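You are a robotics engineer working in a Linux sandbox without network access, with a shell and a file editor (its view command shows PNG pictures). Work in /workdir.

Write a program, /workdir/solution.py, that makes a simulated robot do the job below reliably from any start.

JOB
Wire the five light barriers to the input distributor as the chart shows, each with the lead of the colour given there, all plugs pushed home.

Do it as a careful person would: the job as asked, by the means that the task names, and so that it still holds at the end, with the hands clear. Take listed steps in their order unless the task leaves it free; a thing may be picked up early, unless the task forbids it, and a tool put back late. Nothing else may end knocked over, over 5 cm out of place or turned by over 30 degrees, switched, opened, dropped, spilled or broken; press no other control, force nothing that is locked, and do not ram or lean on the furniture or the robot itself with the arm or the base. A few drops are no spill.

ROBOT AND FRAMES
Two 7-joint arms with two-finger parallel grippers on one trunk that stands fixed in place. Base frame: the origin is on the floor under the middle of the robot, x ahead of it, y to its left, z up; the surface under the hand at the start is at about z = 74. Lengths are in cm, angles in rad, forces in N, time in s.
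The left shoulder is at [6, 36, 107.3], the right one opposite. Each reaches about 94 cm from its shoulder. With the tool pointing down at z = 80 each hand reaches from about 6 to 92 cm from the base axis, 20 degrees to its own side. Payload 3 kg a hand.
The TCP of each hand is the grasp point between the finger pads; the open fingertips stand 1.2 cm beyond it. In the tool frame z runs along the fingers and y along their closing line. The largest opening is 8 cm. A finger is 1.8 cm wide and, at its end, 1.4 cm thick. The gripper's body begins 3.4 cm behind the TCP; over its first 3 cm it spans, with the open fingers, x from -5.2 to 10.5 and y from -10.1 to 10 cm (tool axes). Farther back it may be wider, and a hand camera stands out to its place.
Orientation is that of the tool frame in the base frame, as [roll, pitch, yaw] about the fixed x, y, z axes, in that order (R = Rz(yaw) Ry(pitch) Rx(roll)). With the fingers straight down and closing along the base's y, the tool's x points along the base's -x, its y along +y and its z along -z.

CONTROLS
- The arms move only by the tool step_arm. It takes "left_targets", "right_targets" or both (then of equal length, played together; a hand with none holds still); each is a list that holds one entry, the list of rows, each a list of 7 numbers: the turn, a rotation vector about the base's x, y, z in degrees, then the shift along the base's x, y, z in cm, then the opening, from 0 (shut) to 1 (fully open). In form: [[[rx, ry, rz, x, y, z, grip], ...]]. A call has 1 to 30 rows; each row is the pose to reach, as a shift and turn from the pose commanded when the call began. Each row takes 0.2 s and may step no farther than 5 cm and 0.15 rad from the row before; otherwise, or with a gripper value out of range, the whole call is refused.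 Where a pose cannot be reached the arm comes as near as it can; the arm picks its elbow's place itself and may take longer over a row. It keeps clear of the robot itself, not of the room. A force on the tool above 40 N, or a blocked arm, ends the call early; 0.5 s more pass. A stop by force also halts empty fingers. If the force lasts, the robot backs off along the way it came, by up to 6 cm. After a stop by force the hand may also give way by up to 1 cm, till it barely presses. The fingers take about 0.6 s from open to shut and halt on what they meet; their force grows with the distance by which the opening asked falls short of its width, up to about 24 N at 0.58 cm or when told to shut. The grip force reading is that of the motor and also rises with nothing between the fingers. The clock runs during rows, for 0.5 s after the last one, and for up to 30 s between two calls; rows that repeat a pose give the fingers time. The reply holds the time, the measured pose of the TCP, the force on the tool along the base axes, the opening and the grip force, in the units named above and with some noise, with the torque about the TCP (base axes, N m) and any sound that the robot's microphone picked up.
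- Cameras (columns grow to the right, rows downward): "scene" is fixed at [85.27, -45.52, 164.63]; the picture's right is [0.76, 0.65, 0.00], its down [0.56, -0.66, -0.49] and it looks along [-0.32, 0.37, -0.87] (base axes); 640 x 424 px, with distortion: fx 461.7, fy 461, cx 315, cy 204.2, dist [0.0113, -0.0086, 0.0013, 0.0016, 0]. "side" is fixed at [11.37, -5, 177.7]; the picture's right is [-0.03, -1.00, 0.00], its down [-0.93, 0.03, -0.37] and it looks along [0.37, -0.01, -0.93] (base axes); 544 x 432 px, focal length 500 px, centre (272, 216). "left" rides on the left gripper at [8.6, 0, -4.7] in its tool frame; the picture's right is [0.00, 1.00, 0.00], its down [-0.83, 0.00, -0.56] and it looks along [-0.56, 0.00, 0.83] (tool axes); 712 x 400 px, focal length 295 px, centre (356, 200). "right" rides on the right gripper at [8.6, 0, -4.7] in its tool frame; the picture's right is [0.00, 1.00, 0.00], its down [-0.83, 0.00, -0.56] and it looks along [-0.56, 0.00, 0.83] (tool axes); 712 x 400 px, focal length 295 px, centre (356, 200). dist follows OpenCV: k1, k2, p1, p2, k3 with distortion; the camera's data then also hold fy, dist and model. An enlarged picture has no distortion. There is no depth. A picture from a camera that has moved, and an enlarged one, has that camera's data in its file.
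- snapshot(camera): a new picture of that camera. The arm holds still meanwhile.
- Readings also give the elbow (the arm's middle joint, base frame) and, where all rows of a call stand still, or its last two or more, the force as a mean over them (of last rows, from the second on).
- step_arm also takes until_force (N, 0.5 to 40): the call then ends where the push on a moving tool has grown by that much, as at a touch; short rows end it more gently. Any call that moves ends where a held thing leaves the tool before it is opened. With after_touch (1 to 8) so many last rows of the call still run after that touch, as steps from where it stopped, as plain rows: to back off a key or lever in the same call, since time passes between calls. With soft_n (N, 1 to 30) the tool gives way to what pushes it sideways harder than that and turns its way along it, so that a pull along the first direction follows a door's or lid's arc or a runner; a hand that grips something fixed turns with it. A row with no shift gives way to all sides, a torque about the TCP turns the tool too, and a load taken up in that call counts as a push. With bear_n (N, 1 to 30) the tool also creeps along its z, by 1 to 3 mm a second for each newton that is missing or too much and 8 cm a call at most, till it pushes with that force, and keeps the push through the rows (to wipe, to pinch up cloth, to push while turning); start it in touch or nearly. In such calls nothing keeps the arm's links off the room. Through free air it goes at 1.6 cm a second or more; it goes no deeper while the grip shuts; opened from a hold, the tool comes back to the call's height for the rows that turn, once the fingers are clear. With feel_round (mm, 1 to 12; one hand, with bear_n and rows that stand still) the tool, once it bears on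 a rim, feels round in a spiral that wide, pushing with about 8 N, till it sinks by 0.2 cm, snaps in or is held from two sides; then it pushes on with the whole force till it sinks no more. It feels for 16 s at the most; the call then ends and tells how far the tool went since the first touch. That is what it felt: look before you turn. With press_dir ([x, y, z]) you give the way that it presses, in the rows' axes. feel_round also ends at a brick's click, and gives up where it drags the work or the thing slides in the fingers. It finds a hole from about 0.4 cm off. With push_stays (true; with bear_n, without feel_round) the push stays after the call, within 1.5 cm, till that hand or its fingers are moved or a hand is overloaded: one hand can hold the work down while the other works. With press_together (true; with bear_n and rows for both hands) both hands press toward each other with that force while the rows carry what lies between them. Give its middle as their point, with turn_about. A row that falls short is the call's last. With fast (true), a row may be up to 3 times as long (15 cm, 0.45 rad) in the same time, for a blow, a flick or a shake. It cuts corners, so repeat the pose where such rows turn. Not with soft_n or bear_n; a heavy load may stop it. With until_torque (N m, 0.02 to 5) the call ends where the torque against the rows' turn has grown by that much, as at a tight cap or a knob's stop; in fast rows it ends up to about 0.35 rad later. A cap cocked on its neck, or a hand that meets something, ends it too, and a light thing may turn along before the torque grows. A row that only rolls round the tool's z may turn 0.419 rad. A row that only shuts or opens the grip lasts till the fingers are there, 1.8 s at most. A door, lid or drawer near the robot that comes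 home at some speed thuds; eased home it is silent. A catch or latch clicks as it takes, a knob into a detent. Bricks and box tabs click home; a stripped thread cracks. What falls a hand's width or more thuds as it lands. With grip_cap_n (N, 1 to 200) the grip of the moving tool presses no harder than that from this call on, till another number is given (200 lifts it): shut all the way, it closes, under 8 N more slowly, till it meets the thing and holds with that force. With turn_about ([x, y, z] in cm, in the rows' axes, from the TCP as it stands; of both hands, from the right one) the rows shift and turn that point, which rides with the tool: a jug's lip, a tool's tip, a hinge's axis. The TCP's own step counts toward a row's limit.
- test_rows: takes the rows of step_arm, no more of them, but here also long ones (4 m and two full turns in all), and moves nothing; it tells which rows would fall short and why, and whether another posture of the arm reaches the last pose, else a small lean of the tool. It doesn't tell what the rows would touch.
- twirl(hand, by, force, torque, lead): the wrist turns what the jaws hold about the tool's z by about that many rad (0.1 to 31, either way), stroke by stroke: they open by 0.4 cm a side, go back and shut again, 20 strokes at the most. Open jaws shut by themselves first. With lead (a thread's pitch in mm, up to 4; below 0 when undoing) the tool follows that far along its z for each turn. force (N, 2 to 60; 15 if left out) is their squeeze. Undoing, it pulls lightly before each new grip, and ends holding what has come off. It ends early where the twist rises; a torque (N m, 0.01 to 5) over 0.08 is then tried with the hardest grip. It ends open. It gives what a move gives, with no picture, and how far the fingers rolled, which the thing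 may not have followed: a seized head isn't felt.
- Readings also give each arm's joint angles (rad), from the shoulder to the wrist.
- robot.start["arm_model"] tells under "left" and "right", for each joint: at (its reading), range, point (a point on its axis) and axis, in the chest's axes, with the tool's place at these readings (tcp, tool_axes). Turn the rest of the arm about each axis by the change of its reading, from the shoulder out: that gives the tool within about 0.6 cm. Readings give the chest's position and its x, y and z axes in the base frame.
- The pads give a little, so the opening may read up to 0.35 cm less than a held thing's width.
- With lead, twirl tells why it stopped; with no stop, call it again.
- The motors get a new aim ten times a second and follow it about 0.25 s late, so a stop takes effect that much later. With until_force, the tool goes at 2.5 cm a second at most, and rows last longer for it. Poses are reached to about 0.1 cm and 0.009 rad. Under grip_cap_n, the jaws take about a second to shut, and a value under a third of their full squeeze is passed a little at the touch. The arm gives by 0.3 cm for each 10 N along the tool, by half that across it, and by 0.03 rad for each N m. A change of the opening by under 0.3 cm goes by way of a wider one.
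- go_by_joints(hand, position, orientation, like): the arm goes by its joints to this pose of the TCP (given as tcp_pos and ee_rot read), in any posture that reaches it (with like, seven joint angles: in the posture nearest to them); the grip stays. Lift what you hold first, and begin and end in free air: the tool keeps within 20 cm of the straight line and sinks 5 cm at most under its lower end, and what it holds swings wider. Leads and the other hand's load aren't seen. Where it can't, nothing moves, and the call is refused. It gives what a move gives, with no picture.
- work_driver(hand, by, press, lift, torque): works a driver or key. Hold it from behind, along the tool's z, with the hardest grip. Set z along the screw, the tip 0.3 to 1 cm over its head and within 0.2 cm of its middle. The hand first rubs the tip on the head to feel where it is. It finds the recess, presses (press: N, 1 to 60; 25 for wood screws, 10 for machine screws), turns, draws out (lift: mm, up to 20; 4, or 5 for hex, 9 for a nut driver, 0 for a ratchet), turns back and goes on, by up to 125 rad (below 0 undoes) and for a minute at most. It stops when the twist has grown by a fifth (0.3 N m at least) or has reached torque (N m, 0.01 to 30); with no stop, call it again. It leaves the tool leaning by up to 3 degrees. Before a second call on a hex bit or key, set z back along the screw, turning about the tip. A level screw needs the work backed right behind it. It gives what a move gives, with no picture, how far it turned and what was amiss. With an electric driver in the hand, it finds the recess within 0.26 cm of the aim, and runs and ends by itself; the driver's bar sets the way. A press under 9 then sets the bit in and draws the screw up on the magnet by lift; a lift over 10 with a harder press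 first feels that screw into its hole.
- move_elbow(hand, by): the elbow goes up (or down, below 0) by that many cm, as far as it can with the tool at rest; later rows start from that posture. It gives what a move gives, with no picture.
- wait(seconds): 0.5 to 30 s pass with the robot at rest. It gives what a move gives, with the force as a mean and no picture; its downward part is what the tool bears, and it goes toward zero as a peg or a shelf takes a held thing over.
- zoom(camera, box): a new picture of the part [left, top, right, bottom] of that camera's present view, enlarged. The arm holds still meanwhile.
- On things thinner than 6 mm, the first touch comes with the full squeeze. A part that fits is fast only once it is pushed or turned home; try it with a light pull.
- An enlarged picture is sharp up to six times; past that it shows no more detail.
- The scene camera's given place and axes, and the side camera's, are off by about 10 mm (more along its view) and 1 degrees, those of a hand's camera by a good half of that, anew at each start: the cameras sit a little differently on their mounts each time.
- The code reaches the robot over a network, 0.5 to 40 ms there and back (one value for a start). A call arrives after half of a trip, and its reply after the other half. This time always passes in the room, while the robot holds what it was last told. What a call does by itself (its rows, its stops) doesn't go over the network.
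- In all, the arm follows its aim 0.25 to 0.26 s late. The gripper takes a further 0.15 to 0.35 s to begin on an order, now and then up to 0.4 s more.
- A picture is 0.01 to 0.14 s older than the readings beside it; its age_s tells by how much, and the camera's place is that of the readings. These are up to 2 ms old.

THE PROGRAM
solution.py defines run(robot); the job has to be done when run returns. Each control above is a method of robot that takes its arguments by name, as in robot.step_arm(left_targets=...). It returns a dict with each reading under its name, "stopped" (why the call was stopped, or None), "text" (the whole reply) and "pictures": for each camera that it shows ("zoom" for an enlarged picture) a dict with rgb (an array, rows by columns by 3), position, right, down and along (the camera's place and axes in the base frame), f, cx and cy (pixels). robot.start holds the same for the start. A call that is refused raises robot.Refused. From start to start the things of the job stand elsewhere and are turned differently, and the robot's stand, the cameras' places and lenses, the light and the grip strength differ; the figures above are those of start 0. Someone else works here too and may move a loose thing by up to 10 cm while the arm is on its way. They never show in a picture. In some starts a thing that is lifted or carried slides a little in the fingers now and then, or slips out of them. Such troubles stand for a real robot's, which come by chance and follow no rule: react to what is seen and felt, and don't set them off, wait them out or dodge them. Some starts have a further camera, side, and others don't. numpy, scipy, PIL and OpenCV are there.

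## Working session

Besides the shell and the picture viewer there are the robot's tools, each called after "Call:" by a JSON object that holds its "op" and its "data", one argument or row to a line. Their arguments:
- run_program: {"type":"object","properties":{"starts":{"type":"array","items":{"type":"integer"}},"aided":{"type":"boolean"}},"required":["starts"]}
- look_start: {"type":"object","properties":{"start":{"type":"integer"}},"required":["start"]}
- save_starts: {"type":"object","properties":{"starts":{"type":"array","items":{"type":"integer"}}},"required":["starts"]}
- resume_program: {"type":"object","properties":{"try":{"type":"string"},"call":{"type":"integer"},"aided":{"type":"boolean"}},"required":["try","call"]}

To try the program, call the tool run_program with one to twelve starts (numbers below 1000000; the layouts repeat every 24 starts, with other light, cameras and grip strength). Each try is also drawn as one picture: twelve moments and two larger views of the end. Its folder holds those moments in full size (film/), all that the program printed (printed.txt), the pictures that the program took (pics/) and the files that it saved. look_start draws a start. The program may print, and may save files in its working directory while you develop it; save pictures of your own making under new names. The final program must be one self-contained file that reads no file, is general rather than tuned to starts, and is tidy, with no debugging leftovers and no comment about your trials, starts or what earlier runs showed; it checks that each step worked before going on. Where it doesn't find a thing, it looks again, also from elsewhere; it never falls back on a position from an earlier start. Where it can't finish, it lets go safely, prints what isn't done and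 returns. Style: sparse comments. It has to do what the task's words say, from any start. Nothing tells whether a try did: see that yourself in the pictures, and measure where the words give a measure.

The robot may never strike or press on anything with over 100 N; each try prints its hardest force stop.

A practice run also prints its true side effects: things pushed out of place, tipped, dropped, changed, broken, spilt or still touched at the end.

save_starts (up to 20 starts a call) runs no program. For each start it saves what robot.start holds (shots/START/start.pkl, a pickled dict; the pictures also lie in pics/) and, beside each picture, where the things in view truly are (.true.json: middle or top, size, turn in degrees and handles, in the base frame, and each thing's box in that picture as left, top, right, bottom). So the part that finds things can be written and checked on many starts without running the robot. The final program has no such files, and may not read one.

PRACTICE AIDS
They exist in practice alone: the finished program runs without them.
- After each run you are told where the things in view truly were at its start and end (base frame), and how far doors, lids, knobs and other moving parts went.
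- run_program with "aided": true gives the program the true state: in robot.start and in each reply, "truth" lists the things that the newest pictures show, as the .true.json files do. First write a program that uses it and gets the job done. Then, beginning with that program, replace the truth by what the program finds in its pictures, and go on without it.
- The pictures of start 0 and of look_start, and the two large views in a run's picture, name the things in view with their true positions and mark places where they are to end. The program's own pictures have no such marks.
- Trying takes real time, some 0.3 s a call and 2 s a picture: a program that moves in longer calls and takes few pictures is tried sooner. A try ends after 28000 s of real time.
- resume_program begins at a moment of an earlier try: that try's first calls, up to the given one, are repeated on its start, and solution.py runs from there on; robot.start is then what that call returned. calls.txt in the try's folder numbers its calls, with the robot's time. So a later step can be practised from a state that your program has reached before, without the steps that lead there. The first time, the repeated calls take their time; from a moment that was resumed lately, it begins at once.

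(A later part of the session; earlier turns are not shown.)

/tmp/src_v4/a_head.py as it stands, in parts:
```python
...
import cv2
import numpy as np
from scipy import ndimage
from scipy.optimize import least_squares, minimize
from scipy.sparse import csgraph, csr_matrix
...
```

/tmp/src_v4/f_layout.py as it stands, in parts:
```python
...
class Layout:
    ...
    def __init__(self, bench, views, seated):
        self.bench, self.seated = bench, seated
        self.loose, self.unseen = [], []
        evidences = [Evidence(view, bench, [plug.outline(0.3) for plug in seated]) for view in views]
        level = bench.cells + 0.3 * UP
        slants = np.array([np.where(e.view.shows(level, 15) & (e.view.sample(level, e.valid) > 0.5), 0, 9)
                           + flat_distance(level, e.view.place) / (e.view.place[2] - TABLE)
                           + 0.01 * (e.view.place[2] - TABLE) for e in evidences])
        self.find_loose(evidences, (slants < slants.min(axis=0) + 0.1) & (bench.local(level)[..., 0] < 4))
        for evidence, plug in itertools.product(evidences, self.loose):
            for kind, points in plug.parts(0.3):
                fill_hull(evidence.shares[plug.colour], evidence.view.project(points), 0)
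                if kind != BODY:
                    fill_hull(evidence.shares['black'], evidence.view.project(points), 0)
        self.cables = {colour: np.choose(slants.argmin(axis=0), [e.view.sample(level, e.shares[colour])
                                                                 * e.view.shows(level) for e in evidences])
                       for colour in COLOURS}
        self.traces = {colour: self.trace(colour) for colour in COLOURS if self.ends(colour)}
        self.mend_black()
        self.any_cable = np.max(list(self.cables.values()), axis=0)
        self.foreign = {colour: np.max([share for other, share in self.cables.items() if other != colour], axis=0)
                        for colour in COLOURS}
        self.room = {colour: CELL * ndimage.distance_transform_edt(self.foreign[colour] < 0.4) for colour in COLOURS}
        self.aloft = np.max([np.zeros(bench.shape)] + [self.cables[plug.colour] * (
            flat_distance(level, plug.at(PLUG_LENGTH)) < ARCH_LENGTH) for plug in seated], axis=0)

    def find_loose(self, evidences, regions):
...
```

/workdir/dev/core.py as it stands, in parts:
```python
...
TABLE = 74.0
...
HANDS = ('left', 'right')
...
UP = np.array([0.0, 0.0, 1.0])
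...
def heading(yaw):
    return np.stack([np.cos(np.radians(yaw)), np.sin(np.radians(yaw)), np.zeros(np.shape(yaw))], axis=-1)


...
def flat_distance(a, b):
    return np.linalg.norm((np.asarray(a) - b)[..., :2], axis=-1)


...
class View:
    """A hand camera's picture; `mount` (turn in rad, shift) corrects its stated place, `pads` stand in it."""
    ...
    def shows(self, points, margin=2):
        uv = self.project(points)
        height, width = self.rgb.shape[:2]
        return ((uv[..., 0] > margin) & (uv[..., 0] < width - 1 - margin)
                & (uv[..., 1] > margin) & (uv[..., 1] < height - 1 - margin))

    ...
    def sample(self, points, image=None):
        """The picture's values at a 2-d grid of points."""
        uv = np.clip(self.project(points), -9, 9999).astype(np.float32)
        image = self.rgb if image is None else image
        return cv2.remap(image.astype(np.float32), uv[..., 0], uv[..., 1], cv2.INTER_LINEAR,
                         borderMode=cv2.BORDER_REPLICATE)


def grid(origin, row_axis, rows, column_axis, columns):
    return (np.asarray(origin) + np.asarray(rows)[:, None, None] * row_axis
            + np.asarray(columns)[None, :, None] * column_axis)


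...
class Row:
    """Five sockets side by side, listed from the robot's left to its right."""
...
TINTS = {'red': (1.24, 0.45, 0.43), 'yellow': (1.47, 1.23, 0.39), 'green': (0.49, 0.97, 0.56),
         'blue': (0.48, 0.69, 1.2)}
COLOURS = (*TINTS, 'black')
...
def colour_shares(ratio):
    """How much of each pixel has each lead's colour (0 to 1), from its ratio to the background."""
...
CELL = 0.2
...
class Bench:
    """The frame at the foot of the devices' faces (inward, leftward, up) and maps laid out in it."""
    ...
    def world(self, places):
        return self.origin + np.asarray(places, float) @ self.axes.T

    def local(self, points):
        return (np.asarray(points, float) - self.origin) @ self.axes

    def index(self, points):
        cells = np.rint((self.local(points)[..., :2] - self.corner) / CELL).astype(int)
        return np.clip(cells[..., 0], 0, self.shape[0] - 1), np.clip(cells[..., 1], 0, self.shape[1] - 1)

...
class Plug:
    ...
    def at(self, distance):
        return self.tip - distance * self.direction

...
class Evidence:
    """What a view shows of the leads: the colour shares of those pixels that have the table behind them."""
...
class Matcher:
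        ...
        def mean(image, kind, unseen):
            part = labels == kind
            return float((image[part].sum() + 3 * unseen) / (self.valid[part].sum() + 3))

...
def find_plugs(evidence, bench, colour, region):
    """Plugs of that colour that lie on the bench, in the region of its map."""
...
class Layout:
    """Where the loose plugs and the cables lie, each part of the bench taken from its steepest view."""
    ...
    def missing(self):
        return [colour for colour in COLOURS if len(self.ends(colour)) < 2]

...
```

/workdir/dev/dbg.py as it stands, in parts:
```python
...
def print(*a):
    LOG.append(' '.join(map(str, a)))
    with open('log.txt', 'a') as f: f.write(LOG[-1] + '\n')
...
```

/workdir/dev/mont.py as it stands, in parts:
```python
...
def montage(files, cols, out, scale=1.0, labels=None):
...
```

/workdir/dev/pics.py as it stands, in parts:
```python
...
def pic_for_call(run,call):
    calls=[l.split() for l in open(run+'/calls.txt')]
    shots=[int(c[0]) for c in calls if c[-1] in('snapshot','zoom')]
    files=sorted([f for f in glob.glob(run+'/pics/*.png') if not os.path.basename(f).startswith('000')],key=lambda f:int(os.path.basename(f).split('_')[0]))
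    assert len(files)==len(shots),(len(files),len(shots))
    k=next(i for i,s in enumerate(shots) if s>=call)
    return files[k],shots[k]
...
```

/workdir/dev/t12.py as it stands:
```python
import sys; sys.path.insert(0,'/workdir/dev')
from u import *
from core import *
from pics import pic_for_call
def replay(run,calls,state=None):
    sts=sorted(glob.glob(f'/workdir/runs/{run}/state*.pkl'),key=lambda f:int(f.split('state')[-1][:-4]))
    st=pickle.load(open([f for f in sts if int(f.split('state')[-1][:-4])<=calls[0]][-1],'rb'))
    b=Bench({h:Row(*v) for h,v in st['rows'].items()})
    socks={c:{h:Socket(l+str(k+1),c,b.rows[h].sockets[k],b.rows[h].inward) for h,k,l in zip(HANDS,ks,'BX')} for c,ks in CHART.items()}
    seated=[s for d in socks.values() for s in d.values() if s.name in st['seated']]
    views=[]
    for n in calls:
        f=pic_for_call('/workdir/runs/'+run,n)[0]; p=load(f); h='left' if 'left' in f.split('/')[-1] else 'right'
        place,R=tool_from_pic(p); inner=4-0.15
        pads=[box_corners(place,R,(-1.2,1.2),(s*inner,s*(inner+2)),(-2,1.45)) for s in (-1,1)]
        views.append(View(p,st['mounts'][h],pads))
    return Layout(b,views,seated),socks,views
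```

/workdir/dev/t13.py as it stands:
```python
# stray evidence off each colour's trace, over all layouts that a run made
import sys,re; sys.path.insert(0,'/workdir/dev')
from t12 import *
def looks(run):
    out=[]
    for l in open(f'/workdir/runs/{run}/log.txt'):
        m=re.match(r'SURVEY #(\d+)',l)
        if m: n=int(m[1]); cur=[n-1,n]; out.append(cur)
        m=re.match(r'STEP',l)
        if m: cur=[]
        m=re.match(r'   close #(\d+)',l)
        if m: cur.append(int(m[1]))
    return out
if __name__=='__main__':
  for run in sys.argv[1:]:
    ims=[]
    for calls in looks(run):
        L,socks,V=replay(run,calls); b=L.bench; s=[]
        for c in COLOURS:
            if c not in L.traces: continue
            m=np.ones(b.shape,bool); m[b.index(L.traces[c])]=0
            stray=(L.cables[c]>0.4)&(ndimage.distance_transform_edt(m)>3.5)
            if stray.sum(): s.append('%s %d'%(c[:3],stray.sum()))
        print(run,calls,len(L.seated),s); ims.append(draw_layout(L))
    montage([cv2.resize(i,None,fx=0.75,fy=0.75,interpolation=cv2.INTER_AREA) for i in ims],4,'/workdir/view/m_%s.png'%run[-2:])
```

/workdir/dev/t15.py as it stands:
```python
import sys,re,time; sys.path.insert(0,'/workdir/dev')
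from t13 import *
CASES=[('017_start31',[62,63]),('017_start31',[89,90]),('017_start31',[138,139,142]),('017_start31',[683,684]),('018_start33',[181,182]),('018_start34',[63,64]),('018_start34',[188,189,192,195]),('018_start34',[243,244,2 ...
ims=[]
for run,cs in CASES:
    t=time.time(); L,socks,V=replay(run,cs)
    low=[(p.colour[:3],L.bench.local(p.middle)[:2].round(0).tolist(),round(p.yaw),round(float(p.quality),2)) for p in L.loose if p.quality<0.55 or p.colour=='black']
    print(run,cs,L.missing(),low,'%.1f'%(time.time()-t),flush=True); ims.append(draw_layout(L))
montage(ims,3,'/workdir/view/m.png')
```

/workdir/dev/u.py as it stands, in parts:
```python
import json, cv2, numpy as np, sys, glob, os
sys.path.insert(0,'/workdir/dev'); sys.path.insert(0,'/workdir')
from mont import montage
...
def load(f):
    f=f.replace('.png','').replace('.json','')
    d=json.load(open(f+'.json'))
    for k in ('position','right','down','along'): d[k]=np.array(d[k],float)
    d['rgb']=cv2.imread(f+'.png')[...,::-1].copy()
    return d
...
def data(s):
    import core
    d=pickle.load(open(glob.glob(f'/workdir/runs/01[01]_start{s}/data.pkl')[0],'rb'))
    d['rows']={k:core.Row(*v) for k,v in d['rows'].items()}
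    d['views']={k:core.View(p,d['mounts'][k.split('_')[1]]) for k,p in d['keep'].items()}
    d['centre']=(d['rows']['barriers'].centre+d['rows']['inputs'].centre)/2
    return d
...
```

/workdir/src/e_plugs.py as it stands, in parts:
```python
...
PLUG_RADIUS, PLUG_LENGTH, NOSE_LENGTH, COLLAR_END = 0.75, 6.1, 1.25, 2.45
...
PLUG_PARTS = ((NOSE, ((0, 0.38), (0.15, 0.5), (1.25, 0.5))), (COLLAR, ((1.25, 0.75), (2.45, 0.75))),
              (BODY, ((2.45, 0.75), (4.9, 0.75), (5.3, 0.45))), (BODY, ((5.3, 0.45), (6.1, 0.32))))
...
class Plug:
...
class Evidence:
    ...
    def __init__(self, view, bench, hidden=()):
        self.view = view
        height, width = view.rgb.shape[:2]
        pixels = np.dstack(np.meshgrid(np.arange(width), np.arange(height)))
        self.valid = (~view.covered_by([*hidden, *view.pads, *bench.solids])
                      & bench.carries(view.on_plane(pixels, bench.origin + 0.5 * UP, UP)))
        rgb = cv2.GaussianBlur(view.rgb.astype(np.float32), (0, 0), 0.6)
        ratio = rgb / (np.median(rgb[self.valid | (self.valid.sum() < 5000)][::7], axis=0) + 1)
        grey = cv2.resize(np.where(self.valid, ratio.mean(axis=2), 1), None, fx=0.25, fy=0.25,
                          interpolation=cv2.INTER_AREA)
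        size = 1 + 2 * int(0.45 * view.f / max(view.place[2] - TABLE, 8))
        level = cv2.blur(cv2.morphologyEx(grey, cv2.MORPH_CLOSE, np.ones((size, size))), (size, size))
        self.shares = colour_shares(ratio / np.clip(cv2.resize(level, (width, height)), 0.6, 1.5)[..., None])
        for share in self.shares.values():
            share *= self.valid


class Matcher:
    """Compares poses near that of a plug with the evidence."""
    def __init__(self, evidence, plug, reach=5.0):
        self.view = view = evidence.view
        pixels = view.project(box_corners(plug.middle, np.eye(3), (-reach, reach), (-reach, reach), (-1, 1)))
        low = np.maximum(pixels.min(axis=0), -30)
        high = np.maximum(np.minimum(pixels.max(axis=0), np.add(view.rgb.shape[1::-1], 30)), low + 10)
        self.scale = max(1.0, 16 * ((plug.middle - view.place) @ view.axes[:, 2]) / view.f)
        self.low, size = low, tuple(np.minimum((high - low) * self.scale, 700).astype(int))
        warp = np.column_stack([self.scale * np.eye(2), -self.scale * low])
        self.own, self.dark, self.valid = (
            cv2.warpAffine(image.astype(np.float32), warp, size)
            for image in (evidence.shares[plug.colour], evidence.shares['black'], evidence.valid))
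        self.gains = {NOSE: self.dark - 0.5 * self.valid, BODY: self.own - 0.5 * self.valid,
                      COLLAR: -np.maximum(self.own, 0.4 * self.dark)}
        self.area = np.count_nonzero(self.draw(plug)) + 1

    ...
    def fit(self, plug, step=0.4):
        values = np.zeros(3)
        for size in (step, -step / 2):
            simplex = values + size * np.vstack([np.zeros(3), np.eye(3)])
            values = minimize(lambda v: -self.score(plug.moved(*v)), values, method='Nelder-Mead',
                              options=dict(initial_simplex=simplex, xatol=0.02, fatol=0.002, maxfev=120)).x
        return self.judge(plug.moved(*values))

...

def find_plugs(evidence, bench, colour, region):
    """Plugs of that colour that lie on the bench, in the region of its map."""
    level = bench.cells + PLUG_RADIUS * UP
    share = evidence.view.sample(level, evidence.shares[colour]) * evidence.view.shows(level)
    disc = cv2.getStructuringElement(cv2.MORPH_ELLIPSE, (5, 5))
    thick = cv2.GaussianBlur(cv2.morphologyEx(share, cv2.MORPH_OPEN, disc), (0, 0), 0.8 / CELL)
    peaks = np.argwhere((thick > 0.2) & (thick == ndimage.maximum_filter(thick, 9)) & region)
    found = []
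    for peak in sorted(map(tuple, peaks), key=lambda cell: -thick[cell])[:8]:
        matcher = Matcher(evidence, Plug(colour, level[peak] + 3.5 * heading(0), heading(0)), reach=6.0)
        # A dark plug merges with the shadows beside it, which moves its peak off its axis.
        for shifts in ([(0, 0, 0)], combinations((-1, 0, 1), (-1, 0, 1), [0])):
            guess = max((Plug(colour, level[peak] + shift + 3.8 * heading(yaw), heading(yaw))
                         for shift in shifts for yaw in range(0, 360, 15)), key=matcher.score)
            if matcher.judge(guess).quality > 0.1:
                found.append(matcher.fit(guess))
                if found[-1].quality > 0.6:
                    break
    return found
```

View /workdir/view/m.png

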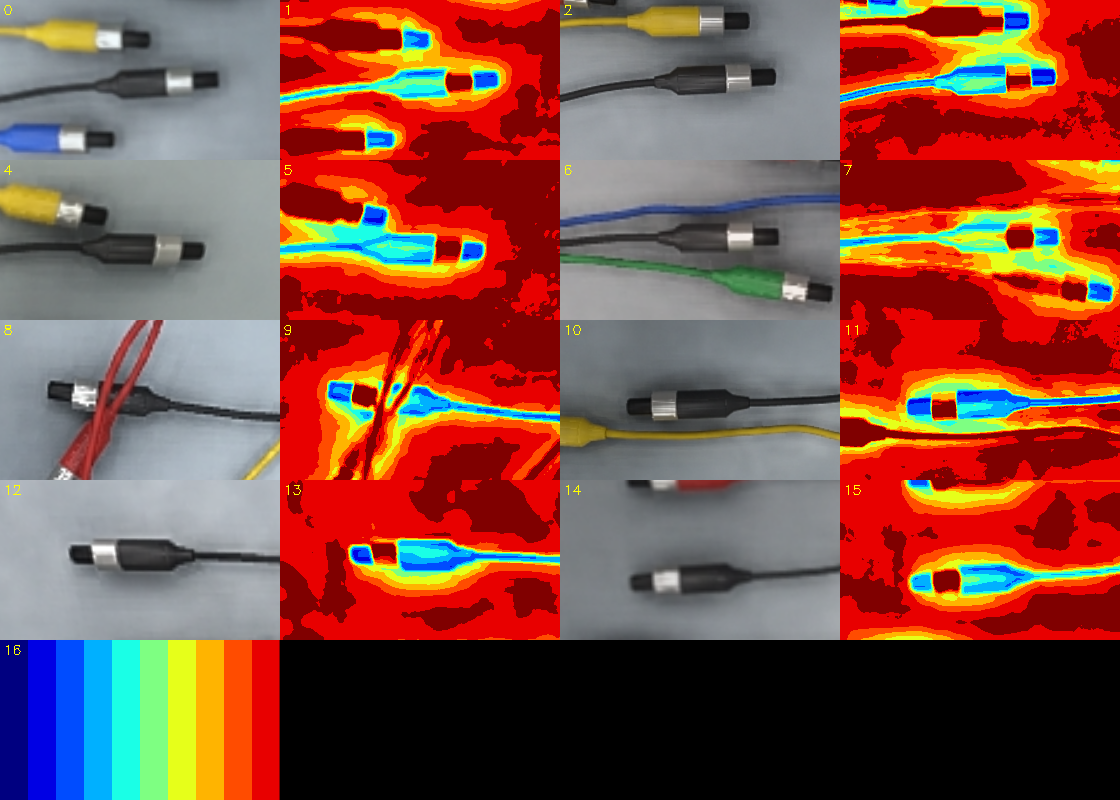

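```bash
cd /workdir; cp /tmp/src_v4/e_plugs.py src/e_plugs.py; ls shots/0 shots/0/pics; python3 - <<'E'
import json,glob
d=json.load(open(glob.glob('/workdir/shots/0/pics/*scene.true.json')[0])); print(str(d)[:600])
E
cat > dev/t16.py <<'E'
# accuracy of plug finding against the truth on the 24 recorded layouts
import sys,time; sys.path.insert(0,'/workdir/dev')
from u import *
from core import *
E=[]
for s in range(24):
    d=data(s); b=Bench(d['rows']); L=Layout(b,[d['views']['survey_'+h] for h in HANDS],[])
    T=[t for f in glob.glob(f'/workdir/shots/{s}/pics/*.true.json') for t in (lambda j:j if isinstance(j,list) else j['things'])(json.load(open(f)))]
    if L.missing(): print(s,'missing',L.missing())
    for p in L.loose:
        ts=[t for t in T if t['name']==p.colour+' plug']
        if not ts: continue
        t=min(ts,key=lambda t:math.dist(t['centre'],p.middle)); e=np.array(t['centre'])-p.at(2.65)
        if np.linalg.norm(e)<8: E.append((COLOURS.index(p.colour),e@p.direction,e@p.side,p.quality))
E=np.array(E)
for i,c in enumerate(COLOURS):
    e=E[E[:,0]==i]; print(c,len(e),'along %.2f+-%.2f'%(np.median(e[:,1]),e[:,1].std()),'side rms %.2f max %.2f'%(np.sqrt((e[:,2]**2).mean()),np.abs(e[:,2]).max()),'q %.2f min %.2f'%(e[:,3].mean(),e[:,3].min()))
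E
dev/build.sh dev/dbg.py; python3 dev/t16.py
```

```text
shots/0:
pics
start.pkl

shots/0/pics:
000_left.json
000_left.png
000_left.true.json
000_right.json
000_right.png
000_right.true.json
000_scene.json
000_scene.png
000_scene.true.json
000_side.json
000_side.png
000_side.true.json
{'time_s': 0.0, 'things': [{'name': 'yellow lead', 'centre': [49.6, -2.3, 74.4], 'corners': [[49.7, 21.7, 74.7], [49.7, 21.7, 74.7], [48.1, -26.4, 74.7], [48.1, -26.4, 74.7]], 'top_z': 74.8, 'box': [241, 126, 384, 258]}, {'name': 'yellow plug', 'centre': [49.5, 24.9, 74.7], 'size': [1.5, 1.5, 5.3], 'yaw': 3.0, 'tilt': 90, 'foot_top_z': [73.8, 75.6], 'box': [383, 110, 398, 128]}, {'name': 'yellow plug', 'centre': [48.2, -29.6, 74.7], 'size': [1.5, 1.5, 5.3], 'yaw': -178.0, 'tilt': 90, 'foot_top_z': [73.8, 75.6], 'box': [220, 257, 242, 281]}, {'name': 'green lead', 'centre': [60.8, -14.4, 74.3],
4 missing ['green']
8 missing ['green']
red 48 along 0.03+-0.12 side rms 0.12 max 0.31 q 0.77 min 0.64
yellow 48 along 0.02+-0.11 side rms 0.11 max 0.24 q 0.81 min 0.70
green 46 along 0.05+-0.13 side rms 0.13 max 0.30 q 0.76 min 0.67
blue 48 along 0.06+-0.11 side rms 0.10 max 0.23 q 0.82 min 0.76
black 48 along 0.07+-0.11 side rms 0.13 max 0.30 q 0.70 min 0.61
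```

```bash
cd /workdir; python3 - <<'E'
def sub(f,a,b):
    s=open(f).read(); assert s.count(a)==1,(f,a,s.count(a)); open(f,'w').write(s.replace(a,b))
sub('src/e_plugs.py','''        self.shares = colour_shares(ratio / np.clip(cv2.resize(level, (width, height)), 0.6, 1.5)[..., None])
        for share in self.shares.values():
            share *= self.valid
''','''        ratio /= np.clip(cv2.resize(level, (width, height)), 0.6, 1.5)[..., None]
        self.shares = {colour: share * self.valid for colour, share in colour_shares(ratio).items()}
        # Unlike a thin cable, a black plug is darker than the shadows around it.
        self.bodies = {**self.shares, 'black': self.shares['black'] * np.clip((0.71 - ratio.max(axis=2)) / 0.22, 0, 1)}
''')
sub('src/e_plugs.py','''(evidence.shares[plug.colour], evidence.shares['black'], evidence.valid))''','''(evidence.bodies[plug.colour], evidence.bodies['black'], evidence.valid))''')
sub('src/e_plugs.py','''evidence.view.sample(level, evidence.shares[colour]) * evidence.view.shows(level)''','''evidence.view.sample(level, evidence.bodies[colour]) * evidence.view.shows(level)''')
E
dev/build.sh dev/dbg.py; python3 dev/t16.py & python3 dev/t15.py > /tmp/a.txt; wait; cat /tmp/a.txt
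```

```text
4 missing ['green']
8 missing ['green']
9 missing ['black']
red 48 along 0.02+-0.12 side rms 0.12 max 0.31 q 0.73 min 0.62
yellow 48 along 0.02+-0.11 side rms 0.11 max 0.23 q 0.78 min 0.66
green 46 along 0.05+-0.13 side rms 0.13 max 0.29 q 0.72 min 0.60
blue 48 along 0.06+-0.12 side rms 0.10 max 0.24 q 0.79 min 0.71
black 47 along 0.06+-0.11 side rms 0.13 max 0.28 q 0.75 min 0.63
017_start31 [62, 63] ['black'] [('bla', [-21.0, 28.0], 89, 0.76)] 2.8
017_start31 [89, 90] ['red'] [('bla', [-21.0, 28.0], 90, 0.77), ('bla', [-20.0, -25.0], -90, 0.77)] 2.5
017_start31 [138, 139, 142] ['black'] [('bla', [-21.0, 28.0], 89, 0.78)] 3.7
017_start31 [683, 684] [] [('bla', [-20.0, 29.0], 85, 0.78), ('bla', [-20.0, -24.0], -87, 0.76)] 2.3
018_start33 [181, 182] ['black'] [('bla', [-21.0, 37.0], 91, 0.76)] 2.2
018_start34 [63, 64] ['green'] [('bla', [-24.0, 26.0], 94, 0.77), ('bla', [-20.0, -27.0], -86, 0.75)] 2.1
018_start34 [188, 189, 192, 195] [] [('bla', [-19.0, -32.0], -88, 0.72)] 2.9
018_start34 [243, 244, 247] [] [('bla', [-19.0, -32.0], -87, 0.72)] 2.2
018_start37 [33, 34, 37] [] [('bla', [-18.0, -25.0], -81, 0.77), ('bla', [-13.0, 27.0], 93, 0.7)] 2.6
018_start37 [61, 62] ['black'] [('bla', [-20.0, 30.0], 92, 0.78)] 2.2
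018_start38 [157, 158] ['red', 'black'] [('bla', [-19.0, -25.0], -97, 0.69)] 2.2
018_start38 [186, 187] ['black'] [('bla', [-19.0, -25.0], -97, 0.77)] 2.3
```

```bash
cd /workdir; cat > dev/t17.py <<'E'
import sys; sys.path.insert(0,'/workdir/dev')
from t13 import *
import core
ims=[]
d=data(9)
for run,n,pl,yaw in (('017_start31',63,(-20.3,-25),-91),('017_start31',139,(-20.3,-25),-91),('018_start37',62,(-17,-24),-90),('018_start33',182,(-23,-16),-90),('018_start38',186,(-12,27),96),('018_start34',63,(-10,16),90),(9,'left',(-13,25),90),(9,'right',(-13,-28),-90)):
    if run==9: b=Bench(d['rows']); v=d['views']['survey_'+n]
    else:
        sts=sorted(glob.glob(f'runs/{run}/state*.pkl')); st=pickle.load(open(sts[0],'rb')); b=Bench({h:Row(*v) for h,v in st['rows'].items()})
        f=pic_for_call('runs/'+run,n)[0]; h='left' if 'left' in f else 'right'; v=View(load(f),st['mounts'][h])
    e=Evidence(v,b); c='green' if '34' in str(run) else 'black'
    G=grid(b.world([*pl,0.75]),b.axes[:,0],np.arange(4,-4,-0.05),b.axes[:,1],np.arange(7,-7,-0.05))
    found=find_plugs(e,b,c,flat_distance(b.cells,b.world([*pl,0]))<7)
    im=np.dstack([v.sample(G,e.bodies[c])*255]*3).astype(np.uint8)
    for p in found:
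        q=(np.array(pl)+[4,7]-b.local([p.tip,p.at(6.1)])[:,:2])/0.05; cv2.arrowedLine(im,tuple(q[1,::-1].astype(int)),tuple(q[0,::-1].astype(int)),(0,0,255),1)
    print(run,n,[(b.local(p.middle)[:2].round(1).tolist(),round(p.yaw),round(p.quality,2)) for p in found])
    ims+=[v.sample(G)[...,::-1].astype(np.uint8),im]
montage(ims,4,'view/m.png')
E
python3 dev/t17.py
```

```text
017_start31 63 [([-19.4, -23.4], 59, 0.29)]
017_start31 139 [([-20.3, -25.4], -91, 0.79)]
018_start37 62 [([-16.6, -21.8], 51, 0.26)]
018_start33 182 []
018_start38 186 [([-12.3, 27.3], 95, 0.33)]
018_start34 63 []
9 left [([-13.3, 25.0], 80, 0.74)]
9 right []
```

View /workdir/view/m.png

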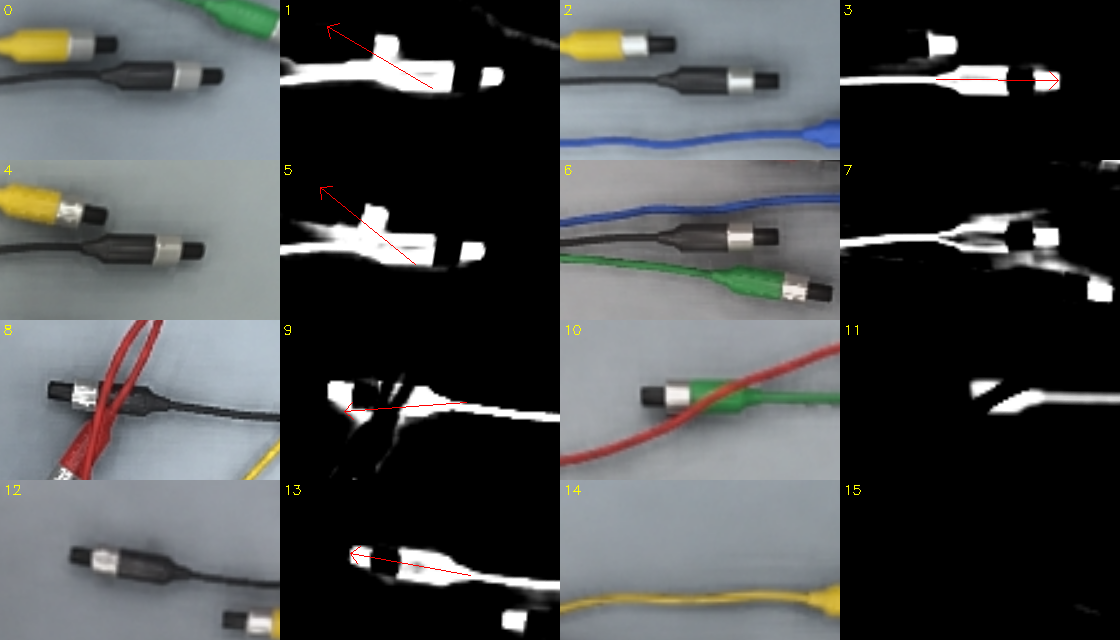

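```bash
cd /workdir; python3 - <<'E'
def sub(f,a,b):
    s=open(f).read(); assert s.count(a)==1,(f,a,s.count(a)); open(f,'w').write(s.replace(a,b))
s=open('src/e_plugs.py').read()
s=s[:s.index('def find_plugs')]+'''def plug_patterns(yaw):
    """What a plug at that yaw looks like from above, in the map of its own colour and in that of black."""
    ahead, left = CELL * np.mgrid[-18:19, -18:19]
    cos, sin, _ = heading(yaw)
    distance, aside = 3.5 - cos * ahead - sin * left, np.abs(cos * left - sin * ahead)
    outside = aside - np.interp(distance, *np.concatenate([rings for _, rings in PLUG_PARTS]).T)
    nose, collar, body, halo = (part / part.sum() for part in (
        (outside < 0) & (distance > 0) & (distance < NOSE_LENGTH),
        (outside < 0) & (distance > NOSE_LENGTH) & (distance < COLLAR_END),
        (outside < 0) & (distance > COLLAR_END) & (distance < PLUG_LENGTH),
        (outside > 0.15) & (outside < 0.75) & (distance > 0) & (distance < PLUG_LENGTH)))
    return body - 0.6 * halo - 0.5 * collar, 0.4 * nose - 0.2 * collar


def find_plugs(evidence, bench, colour, region):
    """Plugs of that colour that lie on the bench, in the region of its map."""
    if not region.any():
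        return []
    box, = ndimage.find_objects(ndimage.maximum_filter(region, 37).astype(int))
    level = bench.cells[box] + PLUG_RADIUS * UP
    maps = [evidence.view.sample(level, evidence.bodies[name]) * evidence.view.shows(level) for name in (colour, 'black')]
    yaws = np.arange(0, 360, 15)
    matches = np.array([sum(cv2.filter2D(image, -1, pattern) for image, pattern in zip(maps, plug_patterns(yaw)))
                        for yaw in yaws])
    match, found = matches.max(axis=0), []
    peaks = np.argwhere((match > 0.5) & (match == ndimage.maximum_filter(match, 9)) & region[box])
    for peak in sorted(map(tuple, peaks), key=lambda cell: -match[cell])[:4]:
        direction = heading(bench.yaw + yaws[matches[:, peak[0], peak[1]].argmax()])
        guess = Plug(colour, level[peak] + 3.5 * direction, direction)
        found.append(Matcher(evidence, guess).fit(guess))
    return found
'''
open('src/e_plugs.py','w').write(s)
sub('src/e_plugs.py',"np.clip((0.71 - ratio.max(axis=2)) / 0.22, 0, 1)","np.clip((0.82 - ratio.max(axis=2)) / 0.27, 0, 1)")
sub('src/e_plugs.py','''        self.own, self.dark, self.valid = (
            cv2.warpAffine(image.astype(np.float32), warp, size)
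            for image in (evidence.bodies[plug.colour], evidence.bodies['black'], evidence.valid))
''','''        covered = np.max([evidence.shares[colour] for colour in TINTS if colour != plug.colour], axis=0)
        self.own, self.dark, self.valid = (
            cv2.warpAffine(image.astype(np.float32), warp, size)
            for image in (evidence.bodies[plug.colour], evidence.bodies['black'], evidence.valid - 0.6 * covered))
''')
E
dev/build.sh dev/dbg.py; python3 dev/t16.py & python3 dev/t15.py > /tmp/a.txt; wait; cat /tmp/a.txt; python3 dev/t17.py
```

```text
8 missing ['green']
red 48 along 0.02+-0.12 side rms 0.12 max 0.30 q 0.76 min 0.64
yellow 48 along 0.02+-0.11 side rms 0.11 max 0.24 q 0.80 min 0.72
green 47 along 0.06+-0.13 side rms 0.13 max 0.30 q 0.74 min 0.63
blue 48 along 0.05+-0.11 side rms 0.10 max 0.25 q 0.81 min 0.74
black 48 along 0.06+-0.11 side rms 0.12 max 0.26 q 0.76 min 0.60
017_start31 [62, 63] [] [('bla', [-21.0, 28.0], 90, 0.79), ('bla', [-20.0, -25.0], -91, 0.76)] 8.8
017_start31 [89, 90] ['red'] [('bla', [-20.0, -25.0], -90, 0.8), ('bla', [-21.0, 28.0], 89, 0.78)] 6.6
017_start31 [138, 139, 142] ['red'] [('bla', [-20.0, -25.0], -91, 0.81), ('bla', [-21.0, 28.0], 90, 0.78)] 7.8
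017_start31 [683, 684] [] [('bla', [-20.0, 29.0], 85, 0.8), ('bla', [-20.0, -24.0], -87, 0.78)] 5.7
018_start33 [181, 182] [] [('bla', [-21.0, 37.0], 91, 0.79), ('bla', [-23.0, -16.0], -90, 0.45)] 7.5
018_start34 [63, 64] [] [('bla', [-20.0, -27.0], -86, 0.8), ('bla', [-24.0, 26.0], 94, 0.79), ('gre', [-10.0, 15.0], 91, 0.47)] 8.9
018_start34 [188, 189, 192, 195] [] [('bla', [-19.0, -32.0], -88, 0.7)] 10.6
018_start34 [243, 244, 247] [] [('bla', [-19.0, -32.0], -87, 0.7)] 6.8
018_start37 [33, 34, 37] [] [('bla', [-18.0, -25.0], -81, 0.78), ('bla', [-13.0, 27.0], 93, 0.61)] 9.4
018_start37 [61, 62] [] [('bla', [-20.0, 30.0], 92, 0.77), ('bla', [-17.0, -23.0], -92, 0.76)] 8.6
018_start38 [157, 158] [] [('bla', [-19.0, -25.0], -97, 0.77), ('bla', [-12.0, 28.0], 81, 0.56)] 9.4
018_start38 [186, 187] ['black'] [('bla', [-19.0, -25.0], -96, 0.78)] 6.6
017_start31 63 [([-20.1, -25.4], -91, 0.76), ([-19.4, -23.3], 60, 0.28), ([-19.8, -28.7], 92, 0.09), ([-19.5, -20.3], -71, 0.31)]
017_start31 139 [([-20.3, -25.5], -91, 0.79), ([-20.2, -28.7], 94, 0.18), ([-19.8, -23.4], 68, 0.06)]
018_start37 62 [([-17.5, -23.5], -92, 0.76), ([-16.5, -21.3], -67, 0.27), ([-17.2, -20.3], 97, 0.27), ([-17.3, -26.8], 91, 0.11)]
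018_start33 182 [([-22.8, -16.4], -90, 0.45), ([-23.7, -19.4], 59, 0.23), ([-24.7, -21.5], 45, 0.1)]
018_start38 186 [([-12.3, 27.3], 95, 0.41), ([-12.0, 30.1], -98, 0.16)]
018_start34 63 [([-9.9, 15.4], 91, 0.47)]
9 left [([-13.3, 25.0], 80, 0.75), ([-13.6, 23.5], -100, 0.41), ([-12.7, 28.2], -97, 0.08), ([-14.2, 20.3], 82, 0.18)]
9 right []
```

```bash
cd /workdir; python3 - <<'E'
def sub(f,a,b):
    s=open(f).read(); assert s.count(a)==1,(f,a,s.count(a)); open(f,'w').write(s.replace(a,b))
sub('src/e_plugs.py',"(match > 0.5)","(match > 0.62)")
sub('src/e_plugs.py',"key=lambda cell: -match[cell])[:4]","key=lambda cell: -match[cell])[:3]")
sub('src/f_layout.py','''        slants = np.array([np.where(e.view.shows(level, 15) & (e.view.sample(level, e.valid) > 0.5), 0, 9)
                           + flat_distance(level, e.view.place) / (e.view.place[2] - TABLE)
                           + 0.01 * (e.view.place[2] - TABLE) for e in evidences])
        self.find_loose(evidences, (slants < slants.min(axis=0) + 0.1) & (bench.local(level)[..., 0] < 4))
''','''        hidden = np.array([~e.view.shows(level, 15) | (e.view.sample(level, e.valid) < 0.5) for e in evidences])
        slants = 9 * hidden + [flat_distance(level, view.place) / (view.place[2] - TABLE) + 0.01 * view.place[2]
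                               for view in views]
        flaws = slants + 4 * ndimage.uniform_filter(hidden.astype(float), (1, 19, 19))
        self.find_loose(evidences, (flaws < flaws.min(axis=0) + 0.1) & (bench.local(level)[..., 0] < 4) & ~hidden.all(axis=0))
''')
E
dev/build.sh dev/dbg.py; python3 - <<'E'
import sys,cProfile,pstats; sys.path.insert(0,'dev')
from t13 import *
cProfile.run("replay('017_start31',[138,139,142])",'/tmp/prof'); pstats.Stats('/tmp/prof').sort_stats('cumtime').print_stats(22)
E
```

```text
Tue Dec 22 05:19:08 2026    /tmp/prof

         272969 function calls (272885 primitive calls) in 9.303 seconds

   Ordered by: cumulative time
   List reduced from 456 to 22 due to restriction <22>

   ncalls  tottime  percall  cumtime  percall filename:lineno(function)
        1    0.000    0.000    9.303    9.303 {built-in method builtins.exec}
        1    0.001    0.001    9.303    9.303 <string>:1(<module>)
        1    0.001    0.001    9.303    9.303 /workdir/dev/t12.py:5(replay)
        1    0.022    0.022    9.180    9.180 /workdir/dev/core.py:608(__init__)
        1    0.001    0.001    6.921    6.921 /workdir/dev/core.py:635(find_loose)
       15    0.047    0.003    6.920    0.461 /workdir/dev/core.py:569(find_plugs)
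     1554    0.091    0.000    4.898    0.003 {built-in method builtins.sum}
     1080    0.007    0.000    4.588    0.004 /workdir/dev/core.py:577(<genexpr>)
      720    4.580    0.006    4.580    0.006 {filter2D}
       15    0.002    0.000    1.354    0.090 /workdir/dev/core.py:519(fit)
     1179    0.023    0.000    1.200    0.001 /workdir/dev/core.py:523(<lambda>)
     1179    0.021    0.000    1.070    0.001 /workdir/dev/core.py:515(score)
     5187    0.859    0.000    0.861    0.000 /workdir/dev/core.py:110(project)
     1209    0.062    0.000    0.855    0.001 /workdir/dev/core.py:506(draw)
        5    0.021    0.004    0.847    0.169 /workdir/dev/core.py:669(trace)
        5    0.581    0.116    0.806    0.161 /workdir/dev/core.py:594(cheapest_paths)
        3    0.061    0.020    0.599    0.200 /workdir/dev/core.py:469(__init__)
       48    0.003    0.000    0.479    0.010 /workdir/dev/core.py:135(sample)
       48    0.057    0.001    0.407    0.008 /workdir/dev/core.py:122(shows)
```

```bash
cd /workdir; python3 - <<'E'
s=open('src/e_plugs.py').read()
s=s[:s.index('def plug_patterns')]+'''def plug_patterns(yaw, reach=18):
    """What a plug at that yaw looks like from above, in the map of its own colour and in that of black."""
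    ahead, left = CELL * np.mgrid[-reach:reach + 1, -reach:reach + 1]
    cos, sin, _ = heading(yaw)
    distance, aside = 3.5 - cos * ahead - sin * left, np.abs(cos * left - sin * ahead)
    outside = aside - np.interp(distance, *np.concatenate([rings for _, rings in PLUG_PARTS]).T)
    nose, collar, body, halo = (part / part.sum() for part in (
        (outside < 0) & (distance > 0) & (distance < NOSE_LENGTH),
        (outside < 0) & (distance > NOSE_LENGTH) & (distance < COLLAR_END),
        (outside < 0) & (distance > COLLAR_END) & (distance < PLUG_LENGTH),
        (outside > 0.15) & (outside < 0.75) & (distance > 0) & (distance < PLUG_LENGTH)))
    return body - 0.6 * halo - 0.5 * collar, 0.4 * nose - 0.2 * collar


PATTERN_YAWS = np.arange(0, 360, 15)
PATTERNS = np.array([plug_patterns(yaw) for yaw in PATTERN_YAWS], np.float32)


def find_plugs(evidence, bench, colour, region):
    """Plugs of that colour that lie on the bench, in the region of its map."""
    level, size = bench.cells + PLUG_RADIUS * UP, PATTERNS.shape[-1]
    maps = np.array([evidence.view.sample(level, evidence.bodies[name]) for name in (colour, 'black')])
    maps *= evidence.view.shows(level)
    cells = np.nonzero(region & (cv2.blur(maps[0], (7, 7)) > 0.25))
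    windows = sliding_window_view(np.pad(maps, [(0,), (size // 2,), (size // 2,)]), PATTERNS.shape[1:])[0]
    matches = np.zeros((*bench.shape, len(PATTERNS)), np.float32)
    matches[cells] = np.tensordot(windows[cells], PATTERNS, [(1, 2, 3)] * 2)
    match, found = matches.max(axis=2), []
    peaks = np.argwhere((match > 0.62) & (match == ndimage.maximum_filter(match, 9)))
    for peak in sorted(map(tuple, peaks), key=lambda cell: -match[cell])[:3]:
        direction = heading(bench.yaw + PATTERN_YAWS[matches[peak].argmax()])
        guess = Plug(colour, level[peak] + 3.5 * direction, direction)
        found.append(Matcher(evidence, guess).fit(guess))
    return found
'''
open('src/e_plugs.py','w').write(s)
s=open('src/a_head.py').read()
s=s.replace("import numpy as np\n","import numpy as np\nfrom numpy.lib.stride_tricks import sliding_window_view\n")
open('src/a_head.py','w').write(s)
E
dev/build.sh dev/dbg.py; python3 dev/t16.py & python3 dev/t15.py > /tmp/a.txt; wait; cat /tmp/a.txt
```

```text
8 missing ['green']
red 48 along 0.02+-0.12 side rms 0.12 max 0.30 q 0.76 min 0.64
yellow 48 along 0.02+-0.11 side rms 0.11 max 0.24 q 0.80 min 0.72
green 47 along 0.06+-0.13 side rms 0.13 max 0.30 q 0.74 min 0.63
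blue 48 along 0.05+-0.11 side rms 0.10 max 0.25 q 0.81 min 0.74
black 48 along 0.06+-0.11 side rms 0.12 max 0.26 q 0.76 min 0.60
017_start31 [62, 63] [] [('bla', [-21.0, 28.0], 90, 0.79), ('bla', [-20.0, -25.0], -91, 0.76)] 4.7
017_start31 [89, 90] ['red'] [('bla', [-20.0, -25.0], -90, 0.8), ('bla', [-21.0, 28.0], 89, 0.78)] 4.6
017_start31 [138, 139, 142] [] [('bla', [-20.0, -25.0], -91, 0.81), ('bla', [-21.0, 28.0], 90, 0.78)] 5.8
017_start31 [683, 684] [] [('bla', [-20.0, 29.0], 85, 0.8), ('bla', [-20.0, -24.0], -87, 0.78)] 4.2
018_start33 [181, 182] [] [('bla', [-21.0, 37.0], 91, 0.79), ('bla', [-23.0, -16.0], -90, 0.45)] 4.2
018_start34 [63, 64] [] [('bla', [-20.0, -27.0], -86, 0.8), ('bla', [-24.0, 26.0], 94, 0.79), ('gre', [-10.0, 15.0], 91, 0.47)] 4.0
018_start34 [188, 189, 192, 195] [] [('bla', [-19.0, -32.0], -88, 0.7)] 6.1
018_start34 [243, 244, 247] [] [('bla', [-19.0, -32.0], -87, 0.7)] 4.1
018_start37 [33, 34, 37] [] [('bla', [-18.0, -25.0], -81, 0.78), ('bla', [-13.0, 27.0], 93, 0.61)] 4.6
018_start37 [61, 62] [] [('bla', [-20.0, 30.0], 92, 0.77), ('bla', [-17.0, -23.0], -92, 0.76)] 3.9
018_start38 [157, 158] [] [('bla', [-19.0, -25.0], -97, 0.77), ('bla', [-12.0, 28.0], 81, 0.56)] 4.4
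018_start38 [186, 187] ['black'] [('bla', [-19.0, -25.0], -96, 0.78)] 3.9
```

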